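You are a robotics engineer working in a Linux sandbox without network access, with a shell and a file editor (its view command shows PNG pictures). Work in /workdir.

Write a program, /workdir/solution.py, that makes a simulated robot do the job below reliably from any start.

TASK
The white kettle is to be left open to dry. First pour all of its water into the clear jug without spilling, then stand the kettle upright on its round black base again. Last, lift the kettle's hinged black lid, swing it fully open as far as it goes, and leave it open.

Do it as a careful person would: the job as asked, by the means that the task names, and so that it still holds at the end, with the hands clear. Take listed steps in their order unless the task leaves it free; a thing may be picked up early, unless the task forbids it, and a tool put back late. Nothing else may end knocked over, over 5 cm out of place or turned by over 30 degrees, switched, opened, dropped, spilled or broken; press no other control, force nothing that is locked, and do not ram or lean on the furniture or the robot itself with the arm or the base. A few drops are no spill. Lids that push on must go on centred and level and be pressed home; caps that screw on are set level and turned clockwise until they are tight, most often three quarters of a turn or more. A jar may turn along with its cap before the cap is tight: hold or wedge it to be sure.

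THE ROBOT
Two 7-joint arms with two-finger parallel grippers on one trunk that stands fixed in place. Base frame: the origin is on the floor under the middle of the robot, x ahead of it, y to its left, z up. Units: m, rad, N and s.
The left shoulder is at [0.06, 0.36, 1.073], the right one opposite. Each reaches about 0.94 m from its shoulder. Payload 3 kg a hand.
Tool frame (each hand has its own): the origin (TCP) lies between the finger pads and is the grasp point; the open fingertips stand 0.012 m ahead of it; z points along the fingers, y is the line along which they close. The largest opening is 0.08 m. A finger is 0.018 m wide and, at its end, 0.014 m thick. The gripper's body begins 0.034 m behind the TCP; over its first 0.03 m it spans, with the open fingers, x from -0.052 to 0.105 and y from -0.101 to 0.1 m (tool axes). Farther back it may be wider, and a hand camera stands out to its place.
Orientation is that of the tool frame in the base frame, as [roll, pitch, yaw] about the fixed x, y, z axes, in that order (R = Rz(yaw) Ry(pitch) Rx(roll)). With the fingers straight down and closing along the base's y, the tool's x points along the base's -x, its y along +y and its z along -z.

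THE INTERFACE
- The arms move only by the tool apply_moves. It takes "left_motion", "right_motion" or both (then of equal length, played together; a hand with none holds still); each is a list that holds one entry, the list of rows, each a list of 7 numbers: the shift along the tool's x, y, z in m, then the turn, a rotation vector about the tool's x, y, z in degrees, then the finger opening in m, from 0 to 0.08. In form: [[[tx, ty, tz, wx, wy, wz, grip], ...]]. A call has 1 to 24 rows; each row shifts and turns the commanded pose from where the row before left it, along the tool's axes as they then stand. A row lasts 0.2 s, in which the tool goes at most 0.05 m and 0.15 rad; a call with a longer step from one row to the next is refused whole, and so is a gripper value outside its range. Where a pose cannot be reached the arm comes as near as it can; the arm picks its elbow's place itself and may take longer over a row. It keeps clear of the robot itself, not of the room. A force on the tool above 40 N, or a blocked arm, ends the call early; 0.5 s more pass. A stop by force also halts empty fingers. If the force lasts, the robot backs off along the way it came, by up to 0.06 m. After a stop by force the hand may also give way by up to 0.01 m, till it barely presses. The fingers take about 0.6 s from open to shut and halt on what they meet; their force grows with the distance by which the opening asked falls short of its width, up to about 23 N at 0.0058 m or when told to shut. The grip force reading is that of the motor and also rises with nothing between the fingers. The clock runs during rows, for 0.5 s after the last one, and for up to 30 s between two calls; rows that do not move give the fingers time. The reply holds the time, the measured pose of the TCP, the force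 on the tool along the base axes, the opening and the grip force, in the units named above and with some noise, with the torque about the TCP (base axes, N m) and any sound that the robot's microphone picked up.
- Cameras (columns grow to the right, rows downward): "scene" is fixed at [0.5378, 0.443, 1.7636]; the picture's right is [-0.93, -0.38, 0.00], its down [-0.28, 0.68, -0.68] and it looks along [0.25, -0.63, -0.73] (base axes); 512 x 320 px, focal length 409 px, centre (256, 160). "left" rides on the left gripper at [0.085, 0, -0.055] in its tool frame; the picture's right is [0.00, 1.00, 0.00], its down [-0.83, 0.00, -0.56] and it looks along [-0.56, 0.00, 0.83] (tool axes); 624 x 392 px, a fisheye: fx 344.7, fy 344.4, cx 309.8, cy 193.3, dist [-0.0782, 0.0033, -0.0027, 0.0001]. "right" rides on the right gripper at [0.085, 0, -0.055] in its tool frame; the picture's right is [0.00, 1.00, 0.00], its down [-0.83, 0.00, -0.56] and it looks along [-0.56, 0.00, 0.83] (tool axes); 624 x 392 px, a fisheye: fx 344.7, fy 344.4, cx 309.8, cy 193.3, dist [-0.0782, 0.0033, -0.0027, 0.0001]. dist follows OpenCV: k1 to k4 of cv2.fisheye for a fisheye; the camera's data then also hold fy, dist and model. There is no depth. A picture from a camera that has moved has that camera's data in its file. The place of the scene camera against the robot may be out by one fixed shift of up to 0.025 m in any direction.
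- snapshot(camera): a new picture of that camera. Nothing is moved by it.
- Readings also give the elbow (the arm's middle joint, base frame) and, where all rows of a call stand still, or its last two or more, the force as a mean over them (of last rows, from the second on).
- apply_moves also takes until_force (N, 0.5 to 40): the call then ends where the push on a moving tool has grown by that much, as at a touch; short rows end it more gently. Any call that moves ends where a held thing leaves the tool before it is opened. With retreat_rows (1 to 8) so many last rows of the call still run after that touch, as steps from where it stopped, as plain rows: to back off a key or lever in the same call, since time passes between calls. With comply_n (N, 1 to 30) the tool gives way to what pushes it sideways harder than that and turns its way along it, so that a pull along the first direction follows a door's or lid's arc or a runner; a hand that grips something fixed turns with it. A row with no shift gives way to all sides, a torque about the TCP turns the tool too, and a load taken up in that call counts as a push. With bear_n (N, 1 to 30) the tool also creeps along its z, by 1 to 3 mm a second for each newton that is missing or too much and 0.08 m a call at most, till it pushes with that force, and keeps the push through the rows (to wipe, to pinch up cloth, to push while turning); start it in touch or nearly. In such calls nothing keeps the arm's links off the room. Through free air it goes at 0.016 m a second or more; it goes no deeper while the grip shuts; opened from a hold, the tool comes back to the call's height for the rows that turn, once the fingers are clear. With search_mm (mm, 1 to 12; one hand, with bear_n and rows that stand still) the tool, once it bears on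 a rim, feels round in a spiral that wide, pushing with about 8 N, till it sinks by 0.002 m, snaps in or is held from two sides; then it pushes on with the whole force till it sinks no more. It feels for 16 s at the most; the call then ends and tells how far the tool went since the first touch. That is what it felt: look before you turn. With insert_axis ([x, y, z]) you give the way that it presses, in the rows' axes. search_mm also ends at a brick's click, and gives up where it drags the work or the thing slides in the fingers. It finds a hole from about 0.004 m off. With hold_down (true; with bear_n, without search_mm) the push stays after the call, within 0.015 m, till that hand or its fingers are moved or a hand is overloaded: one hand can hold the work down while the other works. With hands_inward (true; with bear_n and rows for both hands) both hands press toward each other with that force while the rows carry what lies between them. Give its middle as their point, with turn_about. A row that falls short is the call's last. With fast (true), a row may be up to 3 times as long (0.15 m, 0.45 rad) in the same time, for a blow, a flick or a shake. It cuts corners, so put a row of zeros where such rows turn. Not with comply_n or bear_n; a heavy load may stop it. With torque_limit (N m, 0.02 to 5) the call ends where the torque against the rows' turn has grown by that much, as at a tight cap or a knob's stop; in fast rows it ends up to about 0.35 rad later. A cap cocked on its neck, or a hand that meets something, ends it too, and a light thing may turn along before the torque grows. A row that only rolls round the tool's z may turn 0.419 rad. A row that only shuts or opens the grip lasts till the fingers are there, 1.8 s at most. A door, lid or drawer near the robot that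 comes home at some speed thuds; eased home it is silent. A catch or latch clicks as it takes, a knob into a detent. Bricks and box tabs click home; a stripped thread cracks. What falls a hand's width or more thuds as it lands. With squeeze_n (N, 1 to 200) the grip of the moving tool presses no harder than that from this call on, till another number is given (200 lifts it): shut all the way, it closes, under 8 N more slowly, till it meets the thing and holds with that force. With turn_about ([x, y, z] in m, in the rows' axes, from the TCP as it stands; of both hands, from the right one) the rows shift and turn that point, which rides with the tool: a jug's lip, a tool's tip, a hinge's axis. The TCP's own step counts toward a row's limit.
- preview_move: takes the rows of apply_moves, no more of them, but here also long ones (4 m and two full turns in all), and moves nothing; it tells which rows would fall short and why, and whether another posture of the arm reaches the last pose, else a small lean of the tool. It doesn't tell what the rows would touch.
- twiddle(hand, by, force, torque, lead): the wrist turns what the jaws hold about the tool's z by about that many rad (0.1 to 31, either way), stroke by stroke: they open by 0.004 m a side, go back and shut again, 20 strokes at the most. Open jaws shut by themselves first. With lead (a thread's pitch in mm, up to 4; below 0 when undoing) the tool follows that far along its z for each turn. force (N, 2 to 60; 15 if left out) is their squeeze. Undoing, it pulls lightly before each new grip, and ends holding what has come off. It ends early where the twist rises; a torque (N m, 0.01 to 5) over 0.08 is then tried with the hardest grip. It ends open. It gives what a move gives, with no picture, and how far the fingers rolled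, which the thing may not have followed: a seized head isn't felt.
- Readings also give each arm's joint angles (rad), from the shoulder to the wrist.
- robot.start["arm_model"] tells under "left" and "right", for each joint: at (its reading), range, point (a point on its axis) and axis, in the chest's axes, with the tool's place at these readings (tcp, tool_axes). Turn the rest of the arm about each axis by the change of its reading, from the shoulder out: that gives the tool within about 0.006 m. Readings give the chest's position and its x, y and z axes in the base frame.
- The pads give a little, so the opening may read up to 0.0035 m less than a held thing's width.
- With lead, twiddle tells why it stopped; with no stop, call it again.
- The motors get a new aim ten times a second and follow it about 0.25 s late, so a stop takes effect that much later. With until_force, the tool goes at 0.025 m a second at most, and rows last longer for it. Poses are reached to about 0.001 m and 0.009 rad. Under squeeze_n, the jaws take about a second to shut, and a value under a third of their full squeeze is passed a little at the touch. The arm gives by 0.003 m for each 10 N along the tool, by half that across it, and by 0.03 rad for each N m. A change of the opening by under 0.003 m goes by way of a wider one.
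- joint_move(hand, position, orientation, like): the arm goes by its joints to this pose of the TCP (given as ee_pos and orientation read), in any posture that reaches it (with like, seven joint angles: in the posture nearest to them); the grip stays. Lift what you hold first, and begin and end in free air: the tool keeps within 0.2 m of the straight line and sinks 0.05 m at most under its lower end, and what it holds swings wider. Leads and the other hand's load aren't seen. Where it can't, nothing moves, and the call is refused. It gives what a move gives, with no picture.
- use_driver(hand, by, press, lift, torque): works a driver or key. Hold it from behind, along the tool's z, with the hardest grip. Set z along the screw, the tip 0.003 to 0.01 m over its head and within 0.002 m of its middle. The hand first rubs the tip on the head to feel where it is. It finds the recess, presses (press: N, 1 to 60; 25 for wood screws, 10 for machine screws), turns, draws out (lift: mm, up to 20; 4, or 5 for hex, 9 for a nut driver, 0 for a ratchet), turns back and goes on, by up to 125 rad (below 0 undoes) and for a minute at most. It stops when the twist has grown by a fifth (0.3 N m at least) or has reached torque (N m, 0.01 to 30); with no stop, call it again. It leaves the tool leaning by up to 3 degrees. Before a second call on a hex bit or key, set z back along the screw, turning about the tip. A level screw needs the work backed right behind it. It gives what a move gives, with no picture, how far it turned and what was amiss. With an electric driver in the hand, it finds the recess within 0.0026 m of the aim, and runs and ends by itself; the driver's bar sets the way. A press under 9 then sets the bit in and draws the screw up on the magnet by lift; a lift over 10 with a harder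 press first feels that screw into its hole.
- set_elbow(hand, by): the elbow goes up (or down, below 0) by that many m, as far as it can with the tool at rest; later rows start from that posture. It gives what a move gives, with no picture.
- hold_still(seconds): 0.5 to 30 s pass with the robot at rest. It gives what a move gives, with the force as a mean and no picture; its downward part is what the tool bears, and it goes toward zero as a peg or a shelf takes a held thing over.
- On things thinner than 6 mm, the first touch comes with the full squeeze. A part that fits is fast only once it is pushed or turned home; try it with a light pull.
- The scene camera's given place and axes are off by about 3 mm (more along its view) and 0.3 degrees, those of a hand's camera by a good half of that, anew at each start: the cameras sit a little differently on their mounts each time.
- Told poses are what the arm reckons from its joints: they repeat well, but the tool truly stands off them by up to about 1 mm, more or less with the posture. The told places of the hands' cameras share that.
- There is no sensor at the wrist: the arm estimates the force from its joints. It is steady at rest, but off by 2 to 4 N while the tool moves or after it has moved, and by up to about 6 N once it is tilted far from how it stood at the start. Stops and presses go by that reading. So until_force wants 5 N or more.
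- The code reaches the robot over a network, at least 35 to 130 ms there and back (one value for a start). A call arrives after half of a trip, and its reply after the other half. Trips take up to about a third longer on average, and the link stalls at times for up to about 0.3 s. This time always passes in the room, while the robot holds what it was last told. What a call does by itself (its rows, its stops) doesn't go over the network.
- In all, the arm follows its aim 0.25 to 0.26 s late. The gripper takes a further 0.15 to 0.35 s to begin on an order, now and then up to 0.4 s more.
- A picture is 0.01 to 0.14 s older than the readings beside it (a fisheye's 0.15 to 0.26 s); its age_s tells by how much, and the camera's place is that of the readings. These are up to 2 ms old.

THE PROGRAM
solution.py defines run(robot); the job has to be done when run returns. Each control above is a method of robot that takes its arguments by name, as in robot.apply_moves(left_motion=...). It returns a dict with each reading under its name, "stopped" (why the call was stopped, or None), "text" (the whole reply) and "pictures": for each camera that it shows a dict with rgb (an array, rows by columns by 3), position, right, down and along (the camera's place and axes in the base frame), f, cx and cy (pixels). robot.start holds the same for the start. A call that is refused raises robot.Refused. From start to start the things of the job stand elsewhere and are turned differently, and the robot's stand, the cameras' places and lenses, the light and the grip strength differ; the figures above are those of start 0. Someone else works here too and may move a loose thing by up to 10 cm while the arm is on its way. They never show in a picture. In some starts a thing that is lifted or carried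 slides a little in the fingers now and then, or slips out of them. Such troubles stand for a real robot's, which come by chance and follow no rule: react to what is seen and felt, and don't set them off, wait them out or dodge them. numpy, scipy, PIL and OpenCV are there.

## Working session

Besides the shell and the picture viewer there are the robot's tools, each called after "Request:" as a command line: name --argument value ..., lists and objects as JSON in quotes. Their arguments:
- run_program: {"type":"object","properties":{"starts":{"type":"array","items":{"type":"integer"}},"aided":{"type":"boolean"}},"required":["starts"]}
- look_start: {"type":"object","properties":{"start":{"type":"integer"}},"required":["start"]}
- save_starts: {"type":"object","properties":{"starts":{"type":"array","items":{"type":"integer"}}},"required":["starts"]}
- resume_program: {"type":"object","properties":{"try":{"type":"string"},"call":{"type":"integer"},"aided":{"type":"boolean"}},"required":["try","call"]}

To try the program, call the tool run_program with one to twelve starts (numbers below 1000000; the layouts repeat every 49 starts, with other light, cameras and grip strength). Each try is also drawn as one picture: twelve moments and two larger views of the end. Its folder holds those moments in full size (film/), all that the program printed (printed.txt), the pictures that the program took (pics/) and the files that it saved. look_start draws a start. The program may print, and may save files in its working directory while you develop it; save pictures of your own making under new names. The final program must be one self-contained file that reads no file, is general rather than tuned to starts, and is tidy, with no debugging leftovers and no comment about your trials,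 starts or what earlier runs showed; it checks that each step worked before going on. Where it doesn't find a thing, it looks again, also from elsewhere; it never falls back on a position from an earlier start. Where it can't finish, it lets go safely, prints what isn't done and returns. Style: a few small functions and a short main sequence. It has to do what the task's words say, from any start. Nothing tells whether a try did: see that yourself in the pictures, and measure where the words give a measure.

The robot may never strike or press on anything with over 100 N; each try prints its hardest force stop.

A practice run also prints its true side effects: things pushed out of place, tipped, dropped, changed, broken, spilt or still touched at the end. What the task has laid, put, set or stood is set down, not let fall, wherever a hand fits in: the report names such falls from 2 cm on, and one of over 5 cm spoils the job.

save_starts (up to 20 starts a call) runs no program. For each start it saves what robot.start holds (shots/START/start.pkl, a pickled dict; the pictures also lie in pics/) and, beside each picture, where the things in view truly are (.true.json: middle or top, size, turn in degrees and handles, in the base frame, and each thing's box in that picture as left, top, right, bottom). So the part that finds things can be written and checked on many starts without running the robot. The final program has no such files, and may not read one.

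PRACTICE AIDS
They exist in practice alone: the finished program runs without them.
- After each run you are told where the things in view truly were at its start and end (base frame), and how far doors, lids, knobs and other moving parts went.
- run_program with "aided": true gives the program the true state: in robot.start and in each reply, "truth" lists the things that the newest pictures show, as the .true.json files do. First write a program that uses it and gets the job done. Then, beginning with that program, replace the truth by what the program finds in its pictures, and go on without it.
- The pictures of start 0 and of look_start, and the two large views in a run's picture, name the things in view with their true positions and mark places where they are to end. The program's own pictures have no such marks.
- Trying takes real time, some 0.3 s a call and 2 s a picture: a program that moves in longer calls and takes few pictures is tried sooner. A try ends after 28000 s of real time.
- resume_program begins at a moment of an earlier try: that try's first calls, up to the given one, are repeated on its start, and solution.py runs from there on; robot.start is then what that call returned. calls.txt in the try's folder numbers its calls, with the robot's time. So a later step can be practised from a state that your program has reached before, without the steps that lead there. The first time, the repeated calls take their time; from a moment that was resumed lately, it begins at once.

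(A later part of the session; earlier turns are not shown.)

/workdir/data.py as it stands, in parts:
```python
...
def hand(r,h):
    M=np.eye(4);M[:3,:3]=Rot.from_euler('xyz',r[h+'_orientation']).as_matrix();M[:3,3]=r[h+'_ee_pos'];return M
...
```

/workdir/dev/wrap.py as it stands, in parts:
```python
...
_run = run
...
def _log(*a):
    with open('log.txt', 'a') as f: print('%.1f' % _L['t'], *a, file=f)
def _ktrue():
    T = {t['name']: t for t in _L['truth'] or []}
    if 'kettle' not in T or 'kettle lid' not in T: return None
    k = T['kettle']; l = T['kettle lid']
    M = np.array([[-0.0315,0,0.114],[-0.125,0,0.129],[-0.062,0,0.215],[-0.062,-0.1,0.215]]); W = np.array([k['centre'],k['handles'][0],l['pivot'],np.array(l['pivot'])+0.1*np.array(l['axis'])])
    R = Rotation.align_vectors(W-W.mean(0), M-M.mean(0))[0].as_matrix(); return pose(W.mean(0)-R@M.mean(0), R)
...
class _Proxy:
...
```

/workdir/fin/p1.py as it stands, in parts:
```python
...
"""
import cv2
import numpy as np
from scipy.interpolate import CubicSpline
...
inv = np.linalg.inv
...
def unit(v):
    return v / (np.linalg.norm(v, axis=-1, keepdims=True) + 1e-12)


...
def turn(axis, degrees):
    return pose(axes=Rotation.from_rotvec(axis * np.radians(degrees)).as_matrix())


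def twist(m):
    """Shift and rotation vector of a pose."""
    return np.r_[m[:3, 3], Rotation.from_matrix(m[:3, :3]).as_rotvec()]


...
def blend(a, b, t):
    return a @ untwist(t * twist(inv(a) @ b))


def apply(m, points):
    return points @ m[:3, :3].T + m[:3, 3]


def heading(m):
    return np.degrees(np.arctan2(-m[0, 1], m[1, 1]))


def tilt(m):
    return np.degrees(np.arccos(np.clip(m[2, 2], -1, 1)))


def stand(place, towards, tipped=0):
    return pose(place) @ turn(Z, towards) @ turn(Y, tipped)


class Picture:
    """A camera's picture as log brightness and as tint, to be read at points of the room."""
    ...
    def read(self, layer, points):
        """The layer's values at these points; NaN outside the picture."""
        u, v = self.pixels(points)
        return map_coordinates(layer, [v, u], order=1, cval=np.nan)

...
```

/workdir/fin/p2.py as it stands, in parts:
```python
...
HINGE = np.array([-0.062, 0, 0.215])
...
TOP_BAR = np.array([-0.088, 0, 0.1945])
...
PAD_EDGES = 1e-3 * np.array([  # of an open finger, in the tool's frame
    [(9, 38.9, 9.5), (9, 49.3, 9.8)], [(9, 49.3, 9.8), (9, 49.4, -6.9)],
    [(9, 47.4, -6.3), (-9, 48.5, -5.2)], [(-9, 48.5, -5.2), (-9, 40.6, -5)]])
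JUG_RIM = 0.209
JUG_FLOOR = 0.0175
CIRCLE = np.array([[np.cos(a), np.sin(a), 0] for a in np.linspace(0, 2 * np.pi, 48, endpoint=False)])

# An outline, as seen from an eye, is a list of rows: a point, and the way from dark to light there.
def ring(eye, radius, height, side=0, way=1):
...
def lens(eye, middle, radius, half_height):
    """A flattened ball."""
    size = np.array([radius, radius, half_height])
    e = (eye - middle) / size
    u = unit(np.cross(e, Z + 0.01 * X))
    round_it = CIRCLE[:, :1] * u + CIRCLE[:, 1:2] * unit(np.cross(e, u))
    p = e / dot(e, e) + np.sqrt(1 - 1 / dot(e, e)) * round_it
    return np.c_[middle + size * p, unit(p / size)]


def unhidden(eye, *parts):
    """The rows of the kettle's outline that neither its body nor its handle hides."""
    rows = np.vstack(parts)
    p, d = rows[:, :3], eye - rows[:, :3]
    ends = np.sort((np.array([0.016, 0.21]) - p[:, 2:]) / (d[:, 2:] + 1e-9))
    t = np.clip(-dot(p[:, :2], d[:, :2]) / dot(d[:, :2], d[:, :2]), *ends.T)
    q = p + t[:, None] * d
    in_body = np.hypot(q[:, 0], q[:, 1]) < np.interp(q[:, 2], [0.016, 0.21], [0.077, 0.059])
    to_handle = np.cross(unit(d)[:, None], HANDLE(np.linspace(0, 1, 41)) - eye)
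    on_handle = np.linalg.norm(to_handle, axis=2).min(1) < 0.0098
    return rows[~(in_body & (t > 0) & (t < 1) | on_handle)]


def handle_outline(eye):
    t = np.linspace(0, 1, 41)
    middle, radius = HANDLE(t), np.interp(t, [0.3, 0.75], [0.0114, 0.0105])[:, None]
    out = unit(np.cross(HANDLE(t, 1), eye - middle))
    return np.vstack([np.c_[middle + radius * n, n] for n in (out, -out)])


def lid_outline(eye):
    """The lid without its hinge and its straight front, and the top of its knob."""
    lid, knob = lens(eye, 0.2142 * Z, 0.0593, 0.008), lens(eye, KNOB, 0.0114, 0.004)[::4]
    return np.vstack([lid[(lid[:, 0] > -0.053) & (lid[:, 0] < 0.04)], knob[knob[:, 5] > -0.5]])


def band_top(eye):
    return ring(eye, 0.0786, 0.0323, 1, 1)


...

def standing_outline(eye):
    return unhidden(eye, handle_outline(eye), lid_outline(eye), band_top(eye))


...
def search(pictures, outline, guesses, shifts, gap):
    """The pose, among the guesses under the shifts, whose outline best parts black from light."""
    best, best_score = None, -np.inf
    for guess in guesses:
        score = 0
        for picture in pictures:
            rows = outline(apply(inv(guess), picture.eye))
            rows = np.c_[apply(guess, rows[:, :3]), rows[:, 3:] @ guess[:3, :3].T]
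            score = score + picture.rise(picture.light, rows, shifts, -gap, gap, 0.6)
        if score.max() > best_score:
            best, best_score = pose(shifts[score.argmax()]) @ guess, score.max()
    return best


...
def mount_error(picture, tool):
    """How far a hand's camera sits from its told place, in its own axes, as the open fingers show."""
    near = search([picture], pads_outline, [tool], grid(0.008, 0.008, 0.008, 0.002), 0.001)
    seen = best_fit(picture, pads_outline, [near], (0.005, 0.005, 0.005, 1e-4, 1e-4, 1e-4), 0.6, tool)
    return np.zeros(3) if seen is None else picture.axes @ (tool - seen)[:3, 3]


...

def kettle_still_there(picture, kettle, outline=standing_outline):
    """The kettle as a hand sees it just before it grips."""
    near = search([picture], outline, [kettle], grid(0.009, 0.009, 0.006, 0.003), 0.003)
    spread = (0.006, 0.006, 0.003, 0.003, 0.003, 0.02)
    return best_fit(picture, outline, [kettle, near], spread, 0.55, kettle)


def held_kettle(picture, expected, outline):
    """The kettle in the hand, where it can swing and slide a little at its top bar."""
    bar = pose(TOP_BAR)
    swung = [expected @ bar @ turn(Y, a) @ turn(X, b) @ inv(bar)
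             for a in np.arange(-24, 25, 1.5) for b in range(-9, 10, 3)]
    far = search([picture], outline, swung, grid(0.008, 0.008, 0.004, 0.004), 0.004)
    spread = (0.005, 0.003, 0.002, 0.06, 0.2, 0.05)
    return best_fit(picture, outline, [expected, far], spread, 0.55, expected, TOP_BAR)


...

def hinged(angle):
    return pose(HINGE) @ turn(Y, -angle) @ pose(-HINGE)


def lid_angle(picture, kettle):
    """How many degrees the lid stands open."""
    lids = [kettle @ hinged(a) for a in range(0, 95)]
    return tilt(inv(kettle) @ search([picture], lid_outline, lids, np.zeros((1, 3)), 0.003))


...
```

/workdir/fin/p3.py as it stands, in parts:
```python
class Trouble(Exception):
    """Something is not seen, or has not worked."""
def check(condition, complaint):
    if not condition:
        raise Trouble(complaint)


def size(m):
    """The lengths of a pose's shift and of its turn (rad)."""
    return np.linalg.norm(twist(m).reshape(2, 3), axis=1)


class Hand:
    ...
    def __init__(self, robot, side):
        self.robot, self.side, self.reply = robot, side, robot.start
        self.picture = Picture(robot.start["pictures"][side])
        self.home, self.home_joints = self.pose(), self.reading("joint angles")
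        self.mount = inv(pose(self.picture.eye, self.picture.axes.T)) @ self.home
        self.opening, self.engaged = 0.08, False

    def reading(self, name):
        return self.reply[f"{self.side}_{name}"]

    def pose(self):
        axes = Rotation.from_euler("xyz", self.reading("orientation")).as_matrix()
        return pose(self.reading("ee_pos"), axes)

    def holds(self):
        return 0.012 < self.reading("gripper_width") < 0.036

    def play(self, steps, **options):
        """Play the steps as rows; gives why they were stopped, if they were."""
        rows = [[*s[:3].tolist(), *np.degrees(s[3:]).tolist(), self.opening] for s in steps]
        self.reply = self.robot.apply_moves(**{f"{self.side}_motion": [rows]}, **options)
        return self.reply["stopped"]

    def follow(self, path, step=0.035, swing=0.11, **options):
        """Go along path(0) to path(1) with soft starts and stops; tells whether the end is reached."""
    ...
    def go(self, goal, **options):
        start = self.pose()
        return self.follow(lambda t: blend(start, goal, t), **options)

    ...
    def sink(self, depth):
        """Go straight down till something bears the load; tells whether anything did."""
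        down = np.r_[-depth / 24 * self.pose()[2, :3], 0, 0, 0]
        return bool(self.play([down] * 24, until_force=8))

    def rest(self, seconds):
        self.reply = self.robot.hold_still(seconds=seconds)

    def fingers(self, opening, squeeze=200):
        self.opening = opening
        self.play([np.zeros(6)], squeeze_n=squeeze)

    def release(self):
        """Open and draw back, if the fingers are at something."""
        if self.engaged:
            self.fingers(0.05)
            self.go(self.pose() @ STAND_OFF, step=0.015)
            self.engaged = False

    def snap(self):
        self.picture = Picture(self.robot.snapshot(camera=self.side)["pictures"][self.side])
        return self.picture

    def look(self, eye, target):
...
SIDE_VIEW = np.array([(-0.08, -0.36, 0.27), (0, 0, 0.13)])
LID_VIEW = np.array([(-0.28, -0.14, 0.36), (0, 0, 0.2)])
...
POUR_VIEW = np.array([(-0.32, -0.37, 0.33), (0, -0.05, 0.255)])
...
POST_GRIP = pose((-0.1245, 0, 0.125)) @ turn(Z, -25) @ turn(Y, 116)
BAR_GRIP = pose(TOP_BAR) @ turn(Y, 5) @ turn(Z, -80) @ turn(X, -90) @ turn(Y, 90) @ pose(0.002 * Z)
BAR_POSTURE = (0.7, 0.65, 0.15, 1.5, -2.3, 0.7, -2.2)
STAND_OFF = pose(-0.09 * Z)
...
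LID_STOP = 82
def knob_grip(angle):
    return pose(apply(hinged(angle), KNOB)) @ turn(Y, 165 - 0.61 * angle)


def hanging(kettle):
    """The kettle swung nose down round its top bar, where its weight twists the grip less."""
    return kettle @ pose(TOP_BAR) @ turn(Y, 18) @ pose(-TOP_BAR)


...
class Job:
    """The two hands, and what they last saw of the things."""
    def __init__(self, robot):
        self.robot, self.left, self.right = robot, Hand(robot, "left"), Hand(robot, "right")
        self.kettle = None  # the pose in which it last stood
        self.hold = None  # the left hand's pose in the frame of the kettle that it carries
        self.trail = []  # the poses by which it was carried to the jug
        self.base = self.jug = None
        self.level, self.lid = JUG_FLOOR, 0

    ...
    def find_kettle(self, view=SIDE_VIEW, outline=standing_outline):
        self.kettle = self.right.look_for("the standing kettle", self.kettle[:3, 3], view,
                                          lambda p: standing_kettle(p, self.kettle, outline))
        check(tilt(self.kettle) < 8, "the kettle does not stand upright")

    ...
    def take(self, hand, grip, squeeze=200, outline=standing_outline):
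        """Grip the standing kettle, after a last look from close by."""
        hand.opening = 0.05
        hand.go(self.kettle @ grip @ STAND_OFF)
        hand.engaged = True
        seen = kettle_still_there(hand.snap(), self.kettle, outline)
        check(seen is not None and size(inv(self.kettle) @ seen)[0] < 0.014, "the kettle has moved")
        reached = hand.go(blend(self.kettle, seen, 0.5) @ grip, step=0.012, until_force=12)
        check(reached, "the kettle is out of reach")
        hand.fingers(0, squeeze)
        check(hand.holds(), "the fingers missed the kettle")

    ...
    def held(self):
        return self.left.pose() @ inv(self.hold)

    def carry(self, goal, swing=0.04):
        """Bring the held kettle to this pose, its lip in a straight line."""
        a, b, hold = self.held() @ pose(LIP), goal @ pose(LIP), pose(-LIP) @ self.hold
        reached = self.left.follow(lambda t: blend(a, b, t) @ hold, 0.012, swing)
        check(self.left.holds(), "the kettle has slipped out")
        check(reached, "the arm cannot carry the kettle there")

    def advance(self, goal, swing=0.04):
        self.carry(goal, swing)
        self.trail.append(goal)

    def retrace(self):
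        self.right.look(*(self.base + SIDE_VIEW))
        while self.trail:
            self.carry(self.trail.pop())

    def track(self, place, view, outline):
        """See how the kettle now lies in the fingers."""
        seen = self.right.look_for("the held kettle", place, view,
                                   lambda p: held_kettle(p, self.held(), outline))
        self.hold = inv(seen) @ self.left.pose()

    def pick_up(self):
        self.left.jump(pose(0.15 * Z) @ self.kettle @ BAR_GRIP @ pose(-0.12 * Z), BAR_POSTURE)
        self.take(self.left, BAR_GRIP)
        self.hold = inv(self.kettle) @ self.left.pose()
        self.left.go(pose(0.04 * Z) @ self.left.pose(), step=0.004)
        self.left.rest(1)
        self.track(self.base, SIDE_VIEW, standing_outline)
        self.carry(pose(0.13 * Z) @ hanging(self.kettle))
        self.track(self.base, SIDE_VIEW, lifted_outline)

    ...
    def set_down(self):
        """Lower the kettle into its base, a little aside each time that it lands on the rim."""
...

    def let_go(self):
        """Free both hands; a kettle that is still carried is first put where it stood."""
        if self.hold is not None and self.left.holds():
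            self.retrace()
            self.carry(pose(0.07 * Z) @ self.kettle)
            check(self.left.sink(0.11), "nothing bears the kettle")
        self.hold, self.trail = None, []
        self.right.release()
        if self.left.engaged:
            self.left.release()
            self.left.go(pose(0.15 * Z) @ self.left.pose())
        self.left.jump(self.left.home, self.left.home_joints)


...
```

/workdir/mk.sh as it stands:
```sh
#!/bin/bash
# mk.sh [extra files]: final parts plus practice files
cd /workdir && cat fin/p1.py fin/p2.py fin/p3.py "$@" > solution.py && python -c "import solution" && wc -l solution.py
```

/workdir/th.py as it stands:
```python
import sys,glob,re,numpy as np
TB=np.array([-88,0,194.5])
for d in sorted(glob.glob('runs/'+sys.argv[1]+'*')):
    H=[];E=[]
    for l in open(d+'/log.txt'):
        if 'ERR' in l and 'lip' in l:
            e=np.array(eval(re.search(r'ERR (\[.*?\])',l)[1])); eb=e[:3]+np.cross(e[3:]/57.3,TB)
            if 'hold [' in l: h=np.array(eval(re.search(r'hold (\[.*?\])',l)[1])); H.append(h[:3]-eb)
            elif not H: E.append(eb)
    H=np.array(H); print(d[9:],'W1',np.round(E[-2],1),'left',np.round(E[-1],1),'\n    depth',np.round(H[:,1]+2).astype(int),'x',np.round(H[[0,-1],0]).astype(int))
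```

```bash
cd /workdir && python - <<'EOF'
p=open('fin/p3.py').read()
def rep(a,b):
    global p
    assert p.count(a)==1,(p.count(a),a)
    p=p.replace(a,b)
rep('''        self.picture = Picture(robot.start["pictures"][side])
        self.home, self.home_joints = self.pose(), self.reading("joint angles")
        self.mount = inv(pose(self.picture.eye, self.picture.axes.T)) @ self.home
        self.opening, self.engaged = 0.08, False
''','''        self.home, self.home_joints = self.pose(), self.reading("joint angles")
        self.opening, self.engaged, self.mount_error = 0.08, False, np.zeros(3)
        self.picture = self.develop(robot.start)
        self.mount = inv(pose(self.picture.eye, self.picture.axes.T)) @ self.home
''')
rep('''    def snap(self):
        self.picture = Picture(self.robot.snapshot(camera=self.side)["pictures"][self.side])
        return self.picture
''','''    def develop(self, reply):
        """This hand's picture in a reply, with the camera's place put right by the open fingers."""
        data = reply["pictures"][self.side]
        if self.opening == 0.08 and not self.mount_error.any():
            self.mount_error = mount_error(Picture(data), self.pose())
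        return Picture(data, self.mount_error)

    def snap(self):
        self.picture = self.develop(self.robot.snapshot(camera=self.side))
        return self.picture
''')
rep("turn(Y, 90) @ pose(0.002 * Z)","turn(Y, 90) @ pose(-0.001 * Z)")
rep('''        check(seen is not None and size(inv(self.kettle) @ seen)[0] < 0.014, "the kettle has moved")
        reached = hand.go(blend(self.kettle, seen, 0.5) @ grip, step=0.012, until_force=12)
        check(reached, "the kettle is out of reach")
''','''        check(seen is not None and size(inv(self.kettle) @ seen)[0] < 0.012, "the kettle has moved")
        check(hand.go(self.kettle @ grip, step=0.012, until_force=12), "the kettle is out of reach")
''')
rep('''        reached = self.left.follow(lambda t: blend(a, b, t) @ hold, 0.012, swing)
        check(self.left.holds(), "the kettle has slipped out")
        check(reached, "the arm cannot carry the kettle there")

    def advance(self, goal, swing=0.04):
        self.carry(goal, swing)
        self.trail.append(goal)
''','''        reached = self.left.follow(lambda t: blend(a, b, t) @ hold, 0.012, swing)
        check(reached, "the arm cannot carry the kettle there")

    def advance(self, goal, swing=0.04):
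        self.carry(goal, swing)
        self.trail.append(goal)
        check(self.left.holds(), "the kettle has slipped off the pads")
''')
rep('''    def carry(self, goal, swing=0.04):''','''    def carries(self):
        """Whether the kettle is in the left hand, if only hanging on a finger."""
        return self.hold is not None and (self.left.holds() or self.tare - self.left.lift() > 4)

    def carry(self, goal, swing=0.04):''')
rep('''    def play(self, steps, **options):''','''    def lift(self):
        return self.reading("wrist_force")[2]

    def play(self, steps, **options):''')
rep('''        self.hold = inv(self.kettle) @ self.left.pose()
''','''        self.hold, self.tare = inv(self.kettle) @ self.left.pose(), self.left.lift()
''')
rep('''        self.trail = []  # the''','''        self.tare = 0  # the upward force that the left hand reads without the kettle
        self.trail = []  # the''')
open('fin/p3.py','w').write(p)
EOF
sed -n 22,26p runs/014_start24/calls.txt
cat > dev/hook1.py <<'EOF'


def run(robot):
    r = _Proxy(robot); r.start = dict(robot.start); r.start['pictures'] = {c: robot.snapshot(camera=c)['pictures'][c] for c in ('left', 'right', 'scene')}
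    job = Job(r); job.left.opening = 0; job.left.engaged = True
    job.kettle = stand((0.7806, -0.1025, 0.8), 56.5); job.base = job.kettle[:3, 3]; job.hold = BAR_GRIP; job.tare = 2
    def tell(tag):
        job.right.snap(); K = _ktrue(); H = inv(K) @ job.left.pose()
        _log(tag, np.round(K[:3, 3], 3), 'head %.1f tilt %.1f' % (heading(K), tilt(K)), 'hold', np.round(twist(inv(pose(TOP_BAR)) @ BAR_GRIP @ inv(H) @ pose(TOP_BAR)) * ([1e3]*3+[57.3]*3), 1)); return H
    job.hold = tell('hooked')
    for i in range(3):
        job.carry(stand(job.base + 0.13 * Z, 57)); job.hold = tell('upright')
EOF
./mk.sh dev/wrap.py dev/hook1.py
```

```text
22 53.6 s apply_moves
23 53.6 s snapshot
24 58.4 s apply_moves
25 60.2 s apply_moves
26 62.8 s apply_moves
789 solution.py
```

Request:
resume_program --try "014_start24" --call 24 --aided true

```text
start 24: the program ran to its end; ended at 66 s after 10 calls; force stops 0; side effects: kettle is still touched; kettle lid was not taken as far as it goes; picture: runs/015_start24/film.png
truly, at the start (base frame, m): kettle middle [0.78, -0.133, 0.914], turned -90.0 degrees; water jug middle [0.851, 0.132, 0.905], turned -1.0 degrees; kettle lid middle [0.781, -0.105, 1.015], turned to -0.0 degrees (shut 0.0, open 82.0)
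truly, at the end (base frame, m): kettle middle [0.764, -0.128, 1.044], turned -123.0 degrees; water jug middle [0.851, 0.132, 0.905], turned -1.0 degrees; kettle base top [0.78, -0.102, 0.817], turned 180.0 degrees; kettle lid middle [0.778, -0.106, 1.145], turned to -0.0 degrees (shut 0.0, open 82.0); kettle switch middle [0.67, -0.096, 0.967], turned to 0.0 degrees (shut 0.0, open 14.0); kettle base middle [0.78, -0.102, 0.811], turned -90.0 degrees; kettle base plug middle [0.982, 0.05, 0.97], turned -90.0 degrees; kettle base cord middle [0.937, 0.009, 0.833]; mug middle [0.65, 0.08, 0.847], turned -80.0 degrees
truly, parts that move: kettle lid turns from 0 (shut) to 82 (open) degrees: -0 at the start, -0 to -0 on the way, -0 at the end; kettle switch turns from 0 (shut) to 14 (open) degrees: 0 at the start, 0 to 0 on the way, 0 at the end
```

```bash
cd /workdir && cat runs/015_start24/log.txt; ls runs/015_start24/pics
```

```text
0.0 hooked [ 0.747 -0.105  1.048] head 71.8 tilt 25.2 hold [ 5.3 19.6  0.6 -8.3 11.6  1.1]
63.0   #2 apply_moves left [0.7445, -0.191, 1.1199] F [-6.4, -6.1, -7.8] w 0.003 25.3 q [0.8, 0.8, -0.2, 1.1, -2.1, 0.3, -2.5] 
63.0 upright [ 0.762 -0.124  0.918] head 58.0 tilt 8.1 hold [ 5.9 20.4 -1.5 -8.1 19.5  1.6]
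65.0   #4 apply_moves left [0.7456, -0.1922, 1.122] F [-6.9, -3.6, -10.0] w 0.003 25.2 q [0.8, 0.8, -0.2, 1.1, -2.2, 0.3, -2.6] 
65.0 upright [ 0.78  -0.104  0.93 ] head 57.2 tilt 0.6 hold [ 6.6 20.  -1.4 -8.1 20.1  1.7]
66.2   #6 apply_moves left [0.7447, -0.1921, 1.1204] F [-6.7, -4.7, -8.2] w 0.003 24.8 q [0.8, 0.8, -0.2, 1.1, -2.2, 0.3, -2.6] 
66.2 upright [ 0.782 -0.102  0.93 ] head 57.2 tilt 0.6 hold [ 6.4 20.5 -1.6 -8.6 19.8  1.7]
035_left.json
035_left.png
036_right.json
036_right.png
037_scene.json
037_scene.png
038_right.json
038_right.png
040_right.json
040_right.png
043_right.json
043_right.png
045_right.json
045_right.png
```

```bash
cd /workdir && python - <<'EOF'
p=open('fin/p3.py').read()
def rep(a,b):
    global p
    assert p.count(a)==1,(p.count(a),a)
    p=p.replace(a,b)
rep('''    def let_go(self):
        """Free both hands; a kettle that is still carried is first put where it stood."""
        if self.hold is not None and self.left.holds():
            self.retrace()
            self.carry(pose(0.07 * Z) @ self.kettle)
            check(self.left.sink(0.11), "nothing bears the kettle")
        self.hold, self.trail = None, []
''','''    def rescue(self):
        """Put the carried kettle back: by sight if that works, else by feel where it stood."""
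        if not self.left.holds():
            self.hold = self.hold @ pose(0.018 * Z)  # the bar lies behind the pads
        self.retrace()
        try:
            self.set_down()
        except Trouble:
            self.carry(pose(0.07 * Z) @ self.kettle)
            check(self.left.sink(0.11), "nothing bears the kettle")

    def let_go(self):
        """Free both hands, the left one only once it carries nothing."""
        if self.carries():
            self.rescue()
        self.hold, self.trail = None, []
''')
open('fin/p3.py','w').write(p)
EOF
cat > dev/hook1.py <<'EOF'


def run(robot):
    global Job, empty_kettle
    r = _Proxy(robot); r.start = dict(robot.start); r.start['pictures'] = {c: robot.snapshot(camera=c)['pictures'][c] for c in ('left', 'right', 'scene')}
    job = Job(r); job.left.opening = 0; job.left.engaged = True
    job.left.home = pose((0.4543, 0.1722, 1.3752)) @ turn(Y, 180); job.left.home_joints = [0.3,-0.3,0.1,1.6,0.0,1.8,0.4]
    job.kettle = stand((0.7806, -0.1025, 0.8), 56.5); job.base = job.kettle[:3, 3]; job.hold = pose(TOP_BAR) @ turn(Y, -5) @ pose(-TOP_BAR) @ BAR_GRIP @ pose(0.006 * Z); job.tare = 2
    job.trail = [job.held()]
    Job = lambda r: job
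    first = [1]; e = empty_kettle
    def empty_kettle(job):
        if first: first.pop(); raise Trouble('injected: off the pads')
        e(job)
    _run(r)
EOF
./mk.sh dev/wrap.py dev/hook1.py
```

```text
801 solution.py
```

Request:
resume_program --try "014_start24" --call 24 --aided true

```text
start 24: the program ran to its end; ended at 265 s after 110 calls; force stops 0; side effects: none; picture: runs/016_start24/film.png
truly, at the start (base frame, m): kettle middle [0.78, -0.133, 0.914], turned -90.0 degrees; water jug middle [0.851, 0.132, 0.905], turned -1.0 degrees; kettle lid middle [0.781, -0.105, 1.015], turned to -0.0 degrees (shut 0.0, open 82.0)
truly, at the end (base frame, m): kettle middle [0.764, -0.129, 0.914], turned -122.0 degrees; water jug middle [0.851, 0.132, 0.905], turned -1.0 degrees; kettle lid middle [0.753, -0.147, 1.072], turned to 82.0 degrees (shut 0.0, open 82.0); kettle switch middle [0.67, -0.097, 0.838], turned to 0.0 degrees (shut 0.0, open 14.0); kettle base middle [0.78, -0.102, 0.811], turned -90.0 degrees; mug middle [0.65, 0.08, 0.847], turned -80.0 degrees
truly, parts that move: kettle lid turns from 0 (shut) to 82 (open) degrees: -0 at the start, -0 to 82 on the way, 82 at the end; kettle switch turns from 0 (shut) to 14 (open) degrees: -0 at the start, -0 to -0 on the way, 0 at the end
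Trouble: injected: off the pads
The water is in the jug, and the kettle stands open on its base.
```

```bash
cd /workdir; python sm.py 016; python th.py 016 2>&1 | tail -2; grep -v apply_moves runs/016_start24/log.txt | cut -c1-240 | sed 's/held_kettle/held/; s/, /,/g' | head -16
```

```text
016_start24 t 265.4 F25 w 23.8-27.7 lip7 jug7 hold [-6, 10, 3, -7, 27, -23] sh b0.95 h0.68 s0.86 j0.49 k0.71 lv [17, 21, 35, 44, 45, 45] lid [80.0] stop ['#13', '#89']
                                             ~^^^^
IndexError: list index out of range
64.7 #4 base_near [ 0.7825 -0.1025  0.8006] share 0.98
64.7 #5 held K [ 0.7675 -0.1308  0.9201] head 41.8 tilt 9.8 ERR [-1.5,-1.9,-0.4,-1.6,0.5,2.0] lip [-4.3,4.9,-0.8] hold [1.7,8.8,1.5,2.1,14.5,-15.4] share 0.85
68.2 #7 held K [ 0.788  -0.1243  0.8447] head 48.9 tilt 4.5 ERR [2.2,-0.7,1.4,0.3,-0.6,-0.5] lip [1.8,-1.2,2.2] hold [3.4,7.8,1.9,0.3,18.9,-23.0] share 0.91
70.8 #9 held K [ 0.786  -0.1125  0.8224] head 56.8 tilt 3.2 ERR [1.2,-2.5,1.5,-0.2,-0.4,-0.4] lip [1.9,-1.3,2.1] hold [3.6,8.3,2.0,-1.7,21.2,-22.6] share 0.77
72.6 #11 held K [ 0.7875 -0.1127  0.8098] head 57.5 tilt 3.9 ERR [1.9,-3.3,2.1,-0.4,-0.6,-0.6] lip [2.0,-1.2,2.9] hold [4.7,8.9,2.1,-4.3,24.1,-21.8] share 0.80
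77.2 #14 held K [ 0.7857 -0.1083  0.8038] head 57.4 tilt 2.4 ERR [1.3,-2.4,1.3,-0.2,-0.3,-0.6] lip [2.1,-1.1,1.8] hold [6.1,9.5,1.8,-6.6,26.6,-20.6] share 0.78
89.3   #18 joint_move left [0.4547,0.1724,1.3749] F [0.3,-0.4,-2.7] w 0.0502 0.1 q [0.3,-0.3,0.1,1.6,0.0,1.8,0.4] 
89.3 #19 standing_kettle K [ 0.7836 -0.1034  0.7997] head 56.1 tilt 0.2 ERR [3.1,-1.9,-0.1,-0.2,-0.1,-0.6] lip [3.0,1.1,0.1] share 0.87
89.3 #20 standing_kettle K [ 0.7835 -0.1033  0.7995] head 56.1 tilt 0.3 ERR [3.1,-1.8,-0.2,-0.2,-0.0,-0.6] lip [3.1,1.5,-0.2] share 0.86
95.7 #22 jug_near [0.8245 0.1325 0.8   ] ERR [-2.0,0.0,0.0] share 0.61
100.3   #23 joint_move left [0.6234,-0.126,1.1457] F [-5.8,-4.7,3.1] w 0.0799 0.1 q [0.8,0.3,-0.1,1.8,-2.5,0.6,-2.0] 
102.5 #25 kettle_still_there K [ 0.7818 -0.1084  0.799 ] head 55.9 tilt 0.1 ERR [-2.1,-3.2,-0.8,-0.2,-0.2,-0.7] lip [1.5,-4.3,-0.5] share 0.98
113.2   #29 hold_still left [0.7332,-0.1744,1.0335] F [-8.0,-4.7,-11.5] w 0.0241 25.4 q [0.8,0.8,-0.1,1.3,-2.6,0.6,-1.9] 
113.2 #30 held K [ 0.7794 -0.1143  0.8373] head 56.0 tilt 3.0 ERR [0.4,-3.7,2.0,-0.5,-0.1,-0.5] lip [2.1,-1.2,2.2] hold [-2.6,-1.8,2.5,-0.8,2.6,-0.3] share 0.76
116.6 #32 held K [ 0.7486 -0.1528  0.9106] head 55.4 tilt 17.3 ERR [4.0,-1.6,1.3,-0.0,-0.7,-0.7] lip [3.0,0.3,1.8] hold [-1.5,-0.5,1.1,-0.6,2.0,-0.8] share 0.90
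128.5 #36 jug_near [0.8305 0.1345 0.8   ] ERR [4.0,2.0,0.0] share 0.73
```

```bash
cd /workdir && sed -n '/^class Job/,$p' fin/p3.py
```

```text
class Job:
    """The two hands, and what they last saw of the things."""

    def __init__(self, robot):
        self.robot, self.left, self.right = robot, Hand(robot, "left"), Hand(robot, "right")
        self.kettle = None  # the pose in which it last stood
        self.hold = None  # the left hand's pose in the frame of the kettle that it carries
        self.tare = 0  # the upward force that the left hand reads without the kettle
        self.trail = []  # the poses by which it was carried to the jug
        self.base = self.jug = None
        self.level, self.lid = JUG_FLOOR, 0

    def search_kettle(self):
        pictures = [Picture(p) for p in self.robot.start["pictures"].values()]
        for y in (-0.3, 0, 0.3):
            rough = kettle_anywhere(pictures)
            pictures.append(self.right.look(*(rough[:3, 3] + FIRST_VIEW)))
            kettle = standing_kettle(pictures[-1], rough)
            if kettle is not None:
                return kettle
            pictures.append(self.right.look(np.array([0.45, y, 1.35]), np.array([0.8, y, 0.85])))
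        raise Trouble("the kettle is not to be seen")

    def find_kettle(self, view=SIDE_VIEW, outline=standing_outline):
        self.kettle = self.right.look_for("the standing kettle", self.kettle[:3, 3], view,
                                          lambda p: standing_kettle(p, self.kettle, outline))
        check(tilt(self.kettle) < 8, "the kettle does not stand upright")

    def find_jug(self):
        for y in (0.3, 0.4, 0.2, 0.6):
            middle = self.base + (0.08, y, 0)
            self.jug = jug_near(self.left.look(*(middle + JUG_VIEW)), middle, 0.18, self.level)
            if self.jug is not None:
                return
        raise Trouble("the jug is not to be seen")

    def take(self, hand, grip, squeeze=200, outline=standing_outline):
        """Grip the standing kettle, after a last look from close by."""
        hand.opening = 0.05
        hand.go(self.kettle @ grip @ STAND_OFF)
        hand.engaged = True
        seen = kettle_still_there(hand.snap(), self.kettle, outline)
        check(seen is not None and size(inv(self.kettle) @ seen)[0] < 0.012, "the kettle has moved")
        check(hand.go(self.kettle @ grip, step=0.012, until_force=12), "the kettle is out of reach")
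        hand.fingers(0, squeeze)
        check(hand.holds(), "the fingers missed the kettle")

    def turn_kettle(self):
        """Turn the kettle where it stands, so that the left hand can take it."""
        if self.kettle is None:
            self.kettle = self.search_kettle()
        else:
            self.find_kettle()
        if abs(PICK_HEADING - heading(self.kettle)) > 4:
            self.take(self.right, POST_GRIP)
            start, by = self.kettle, PICK_HEADING - heading(self.kettle)
            self.kettle = start @ turn(Z, by)
            self.right.follow(lambda t: start @ turn(Z, t * by) @ POST_GRIP, swing=0.04)
            self.right.release()
        self.find_kettle()
        check(abs(PICK_HEADING - heading(self.kettle)) < 6, "the kettle has not turned")
        if self.base is None:
            self.base = self.kettle[:3, 3]

    def held(self):
        return self.left.pose() @ inv(self.hold)

    def carries(self):
        """Whether the kettle is in the left hand, if only hanging on a finger."""
        return self.hold is not None and (self.left.holds() or self.tare - self.left.lift() > 4)

    def carry(self, goal, swing=0.04):
        """Bring the held kettle to this pose, its lip in a straight line."""
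        a, b, hold = self.held() @ pose(LIP), goal @ pose(LIP), pose(-LIP) @ self.hold
        reached = self.left.follow(lambda t: blend(a, b, t) @ hold, 0.012, swing)
        check(reached, "the arm cannot carry the kettle there")

    def advance(self, goal, swing=0.04):
        self.carry(goal, swing)
        self.trail.append(goal)
        check(self.left.holds(), "the kettle has slipped off the pads")

    def retrace(self):
        self.right.look(*(self.base + SIDE_VIEW))
        while self.trail:
            self.carry(self.trail.pop())

    def track(self, place, view, outline):
        """See how the kettle now lies in the fingers."""
        seen = self.right.look_for("the held kettle", place, view,
                                   lambda p: held_kettle(p, self.held(), outline))
        self.hold = inv(seen) @ self.left.pose()

    def pick_up(self):
        self.left.jump(pose(0.15 * Z) @ self.kettle @ BAR_GRIP @ pose(-0.12 * Z), BAR_POSTURE)
        self.take(self.left, BAR_GRIP)
        self.hold, self.tare = inv(self.kettle) @ self.left.pose(), self.left.lift()
        self.left.go(pose(0.04 * Z) @ self.left.pose(), step=0.004)
        self.left.rest(1)
        self.track(self.base, SIDE_VIEW, standing_outline)
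        self.carry(pose(0.13 * Z) @ hanging(self.kettle))
        self.track(self.base, SIDE_VIEW, lifted_outline)

    def aim(self):
        """Bring the spout over the jug, and follow the jug if it has been moved."""
        between = (PICK_HEADING + POUR_HEADING) / 2
        self.advance(stand(self.kettle[:3, 3] + (-0.04, 0.02, 0.25), between, 18))
        for _ in range(4):
            aimed_at = self.jug
            self.advance(over_jug(aimed_at, 45, 0.04, 0.16))
            self.jug = self.right.look_for("the jug", aimed_at, POUR_VIEW,
                                           lambda p: jug_near(p, aimed_at, 0.13, self.level))
            self.track(self.jug, POUR_VIEW, lifted_outline)
            if np.linalg.norm(self.jug - aimed_at) < 0.015:
                return
        raise Trouble("the jug keeps moving")

    def tip(self, angle, seconds):
        """Tip the kettle, its wall clear of the jug's rim; gives the rise of the water in the jug."""
        height = 0.022 + 0.05 / np.tan(np.radians(min(angle, 90)))
        self.advance(over_jug(self.jug, angle, 0.018, height), 0.04 if angle <= 70 else 0.012)
        self.left.rest(seconds)
        self.track(self.jug, POUR_VIEW, lifted_outline)
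        level = water_level(self.right.picture, self.jug)
        in_place = jug_near(self.right.picture, self.jug, 0.009, level, 0.3) is not None
        check(in_place, "the jug is not under the spout")
        rise, self.level = level - self.level, level
        return rise

    def pour(self):
        for angle in (60, *range(70, 113, 7)):
            self.tip(angle, 1)
        drained = any(self.tip(112, 3) < 0.002 and tilt(self.held()) > 106 for _ in range(5))
        check(drained, "the kettle has not drained")
        check(self.level > JUG_FLOOR + 0.008, "no water has reached the jug")

    def set_down(self):
        """Lower the kettle into its base, a little aside each time that it lands on the rim."""
        self.carry(stand(self.base + 0.13 * Z, PICK_HEADING))
        found = self.right.look_for("the base", self.base, SIDE_VIEW, lambda p: base_near(p, self.base))
        self.base = np.r_[found[:2], self.base[2]]
        self.track(self.base, SIDE_VIEW, lifted_outline)
        for aside in (0 * Y, Y, -Y, X, -X):
            self.kettle = stand(self.base + 0.003 * aside, PICK_HEADING)
            for height in (0.05, 0.025, 0.012):
                self.carry(pose(height * Z) @ self.kettle)
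                self.track(self.base, SIDE_VIEW, standing_outline)
            self.carry(pose(0.012 * Z) @ self.kettle)
            borne = self.left.sink(0.024)
            self.track(self.base, SIDE_VIEW, standing_outline)
            if borne and apply(self.held(), 0.016 * Z)[2] - self.base[2] < 0.02:
                self.hold = None
                return
        raise Trouble("the kettle does not go into its base")

    def rescue(self):
        """Put the carried kettle back: by sight if that works, else by feel where it stood."""
        if not self.left.holds():
            self.hold = self.hold @ pose(0.018 * Z)  # the bar lies behind the pads
        self.retrace()
        try:
            self.set_down()
        except Trouble:
            self.carry(pose(0.07 * Z) @ self.kettle)
            check(self.left.sink(0.11), "nothing bears the kettle")

    def let_go(self):
        """Free both hands, the left one only once it carries nothing."""
        if self.carries():
            self.rescue()
        self.hold, self.trail = None, []
        self.right.release()
        if self.left.engaged:
            self.left.release()
            self.left.go(pose(0.15 * Z) @ self.left.pose())
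        self.left.jump(self.left.home, self.left.home_joints)


def empty_kettle(job):
    job.turn_kettle()
    job.find_jug()
    job.pick_up()
    job.aim()
    job.pour()


def put_kettle_back(job):
    if job.hold is None:
        job.turn_kettle()
        job.pick_up()
    job.retrace()
    job.set_down()
    job.let_go()
    job.find_kettle()
    foot = job.kettle[:3, 3]
    base = job.right.look_for("the base", foot, SIDE_VIEW, lambda p: base_near(p, foot, base_front))
    seated = np.linalg.norm(foot[:2] - base[:2]) < 0.006 and tilt(job.kettle) < 2
    check(seated, "the kettle does not sit in its base")


def open_lid(job):
    job.take(job.right, knob_grip(job.lid), 10, standing_outline if job.lid < 5 else body_outline)
    kettle, start = job.kettle, job.lid
    job.right.follow(lambda t: kettle @ knob_grip(start + t * (LID_STOP + 4 - start)), 0.008, 0.04)
    job.right.release()
    job.right.rest(1)
    job.find_kettle(LID_VIEW, body_outline)
    job.lid = lid_angle(job.right.picture, job.kettle)
    check(job.lid > LID_STOP - 7, "the lid is not fully open")


def attempt(job, step):
    """Do a step; after any trouble let go and begin it anew. Tells whether it got done."""
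    for _ in range(4):
        try:
            step(job)
            return True
        except (Trouble, job.robot.Refused) as trouble:
            print("Trouble:", trouble)
        try:
            job.let_go()
        except (Trouble, job.robot.Refused) as trouble:
            print("Trouble in letting go:", trouble)
            return False
    return False


def run(robot):
    job = Job(robot)
    steps = [(empty_kettle, "pouring the water into the jug"),
             (put_kettle_back, "standing the kettle on its base"),
             (open_lid, "opening the lid")]
    for done, (step, _) in enumerate(steps):
        if not attempt(job, step):
            print("Not done:", ", ".join(name for _, name in steps[done:]))
            return
    print("The water is in the jug, and the kettle stands open on its base.")
```

```bash
cd /workdir && python - <<'EOF'
def edit(f,pairs):
    p=open(f).read()
    for a,b in pairs:
        assert p.count(a)==1,(p.count(a),a)
        p=p.replace(a,b)
    open(f,'w').write(p)
edit('fin/p2.py',[
('''    size = np.array([radius, radius, half_height])
    e = (eye - middle) / size
''','''    radii = np.array([radius, radius, half_height])
    e = (eye - middle) / radii
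'''),
("np.c_[middle + size * p, unit(p / size)]","np.c_[middle + radii * p, unit(p / radii)]"),
('''def hinged(angle):
    return pose(HINGE) @ turn(Y, -angle) @ pose(-HINGE)


''',''),
('''# An outline, as seen''','''def hinged(angle):
    return pose(HINGE) @ turn(Y, -angle) @ pose(-HINGE)


# An outline, as seen'''),
('''def unhidden(eye, *parts):''','''def placed(outline, where, eye):
    """The outline of a thing that has this pose."""
    rows = outline(apply(inv(where), eye))
    return np.c_[apply(where, rows[:, :3]), rows[:, 3:] @ where[:3, :3].T]


def unhidden(eye, *parts):'''),
('''def standing_outline(eye):
    return unhidden(eye, handle_outline(eye), lid_outline(eye), band_top(eye))
''','''def standing_outline(eye, lid=0):
    return unhidden(eye, handle_outline(eye), placed(lid_outline, hinged(lid), eye), band_top(eye))
'''),
('''            rows = outline(apply(inv(guess), picture.eye))
            rows = np.c_[apply(guess, rows[:, :3]), rows[:, 3:] @ guess[:3, :3].T]
''','''            rows = placed(outline, guess, picture.eye)
'''),
('''def kettle_still_there(picture, kettle, outline=standing_outline):
    """The kettle as a hand sees it just before it grips."""
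''','''def kettle_still_there(picture, kettle, lid):
    """The kettle as a hand sees it just before it grips."""
    outline = partial(standing_outline, lid=lid)
'''),
])
edit('fin/p1.py',[('''import cv2
''','''from functools import partial

import cv2
''')])
edit('fin/p3.py',[
('''        self.level, self.lid = JUG_FLOOR, 0
''','''        self.level = JUG_FLOOR  # of the water in the jug
'''),
('''squeeze=200, outline=standing_outline):
        """Grip the standing kettle, after a last look from close by."""
        hand.opening = 0.05
        hand.go(self.kettle @ grip @ STAND_OFF)
        hand.engaged = True
        seen = kettle_still_there(hand.snap(), self.kettle, outline)
''','''squeeze=200, lid=0):
        """Grip the standing kettle, after a last look from close by."""
        hand.opening, hand.engaged = 0.05, True
        hand.go(self.kettle @ grip @ STAND_OFF)
        seen = kettle_still_there(hand.snap(), self.kettle, lid)
'''),
('''    def find_jug(self):''','''    def see_lid(self):
        self.find_kettle(LID_VIEW, body_outline)
        angle = lid_angle(self.right.picture, self.kettle)
        return angle if angle > 4 else 0

    def find_jug(self):'''),
('''    def pick_up(self):''','''    def check_grip(self):
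        off_middle = apply(inv(self.hold), TOP_BAR)[2] - PAD_EDGES[..., 2].max() + 0.008
        check(self.left.holds() and abs(off_middle) < 0.006, "the kettle slides in the fingers")

    def pick_up(self):'''),
('''        self.track(self.base, SIDE_VIEW, standing_outline)
        self.carry(pose(0.13 * Z) @ hanging(self.kettle))
        self.track(self.base, SIDE_VIEW, lifted_outline)
''','''        self.track(self.base, SIDE_VIEW, standing_outline)
        self.check_grip()
        self.carry(pose(0.13 * Z) @ hanging(self.kettle))
        self.track(self.base, SIDE_VIEW, lifted_outline)
        self.check_grip()
'''),
('''            self.track(self.jug, POUR_VIEW, lifted_outline)
            if np''','''            self.track(self.jug, POUR_VIEW, lifted_outline)
            self.check_grip()
            if np'''),
('''    job.take(job.right, knob_grip(job.lid), 10, standing_outline if job.lid < 5 else body_outline)
    kettle, start = job.kettle, job.lid
    job.right.follow(lambda t: kettle @ knob_grip(start + t * (LID_STOP + 4 - start)), 0.008, 0.04)
    job.right.release()
    job.right.rest(1)
    job.find_kettle(LID_VIEW, body_outline)
    job.lid = lid_angle(job.right.picture, job.kettle)
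    check(job.lid > LID_STOP - 7, "the lid is not fully open")
''','''    start, end = job.see_lid(), LID_STOP + 4
    job.take(job.right, knob_grip(start), squeeze=10, lid=start)
    job.right.follow(lambda t: job.kettle @ knob_grip(start + t * (end - start)), 0.008, 0.04)
    job.right.release()
    check(job.see_lid() > LID_STOP - 5, "the lid is not fully open")
'''),
])
edit('fin/p3.py',[("- PAD_EDGES[..., 2].max() + 0.008","- PAD_MIDDLE"),("turn(Y, 90) @ pose(-0.001 * Z)","turn(Y, 90) @ pose(-PAD_MIDDLE * Z)")])
edit('fin/p2.py',[("JUG_RIM = 0.209\n","PAD_MIDDLE = 0.001\nJUG_RIM = 0.209\n")])
EOF
cat > th.py <<'EOF'
import sys,glob,re,numpy as np
TB=np.array([-88,0,194.5]); KN=np.array([13,0,238.])
for d in sorted(glob.glob('runs/'+sys.argv[1]+'*')):
    H=[];E=[];Hs=[];S=[]
    for l in open(d+'/log.txt'):
        if 'ERR' in l and 'lip' in l:
            e=np.array(eval(re.search(r'ERR (\[.*?\])',l)[1])); eb=e[:3]+np.cross(e[3:]/57.3,TB)
            if 'hold [' in l: h=np.array(eval(re.search(r'hold (\[.*?\])',l)[1])); H.append(h[:3]-eb); Hs.append(h[1])
            elif 'standing' in l: (S if H else E).append(e[:3]+np.cross(e[3:]/57.3,KN) if H else eb)
    H=np.array(H); print(d[9:],'W1',np.round(E[-1],1),'knob',np.round(S[-2],1),'slide true %.1f..%.1f'%(H[:,1].min(),H[:,1].max()),'seen',Hs[:3])
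EOF
./mk.sh dev/wrap.py
```

```text
803 solution.py
```

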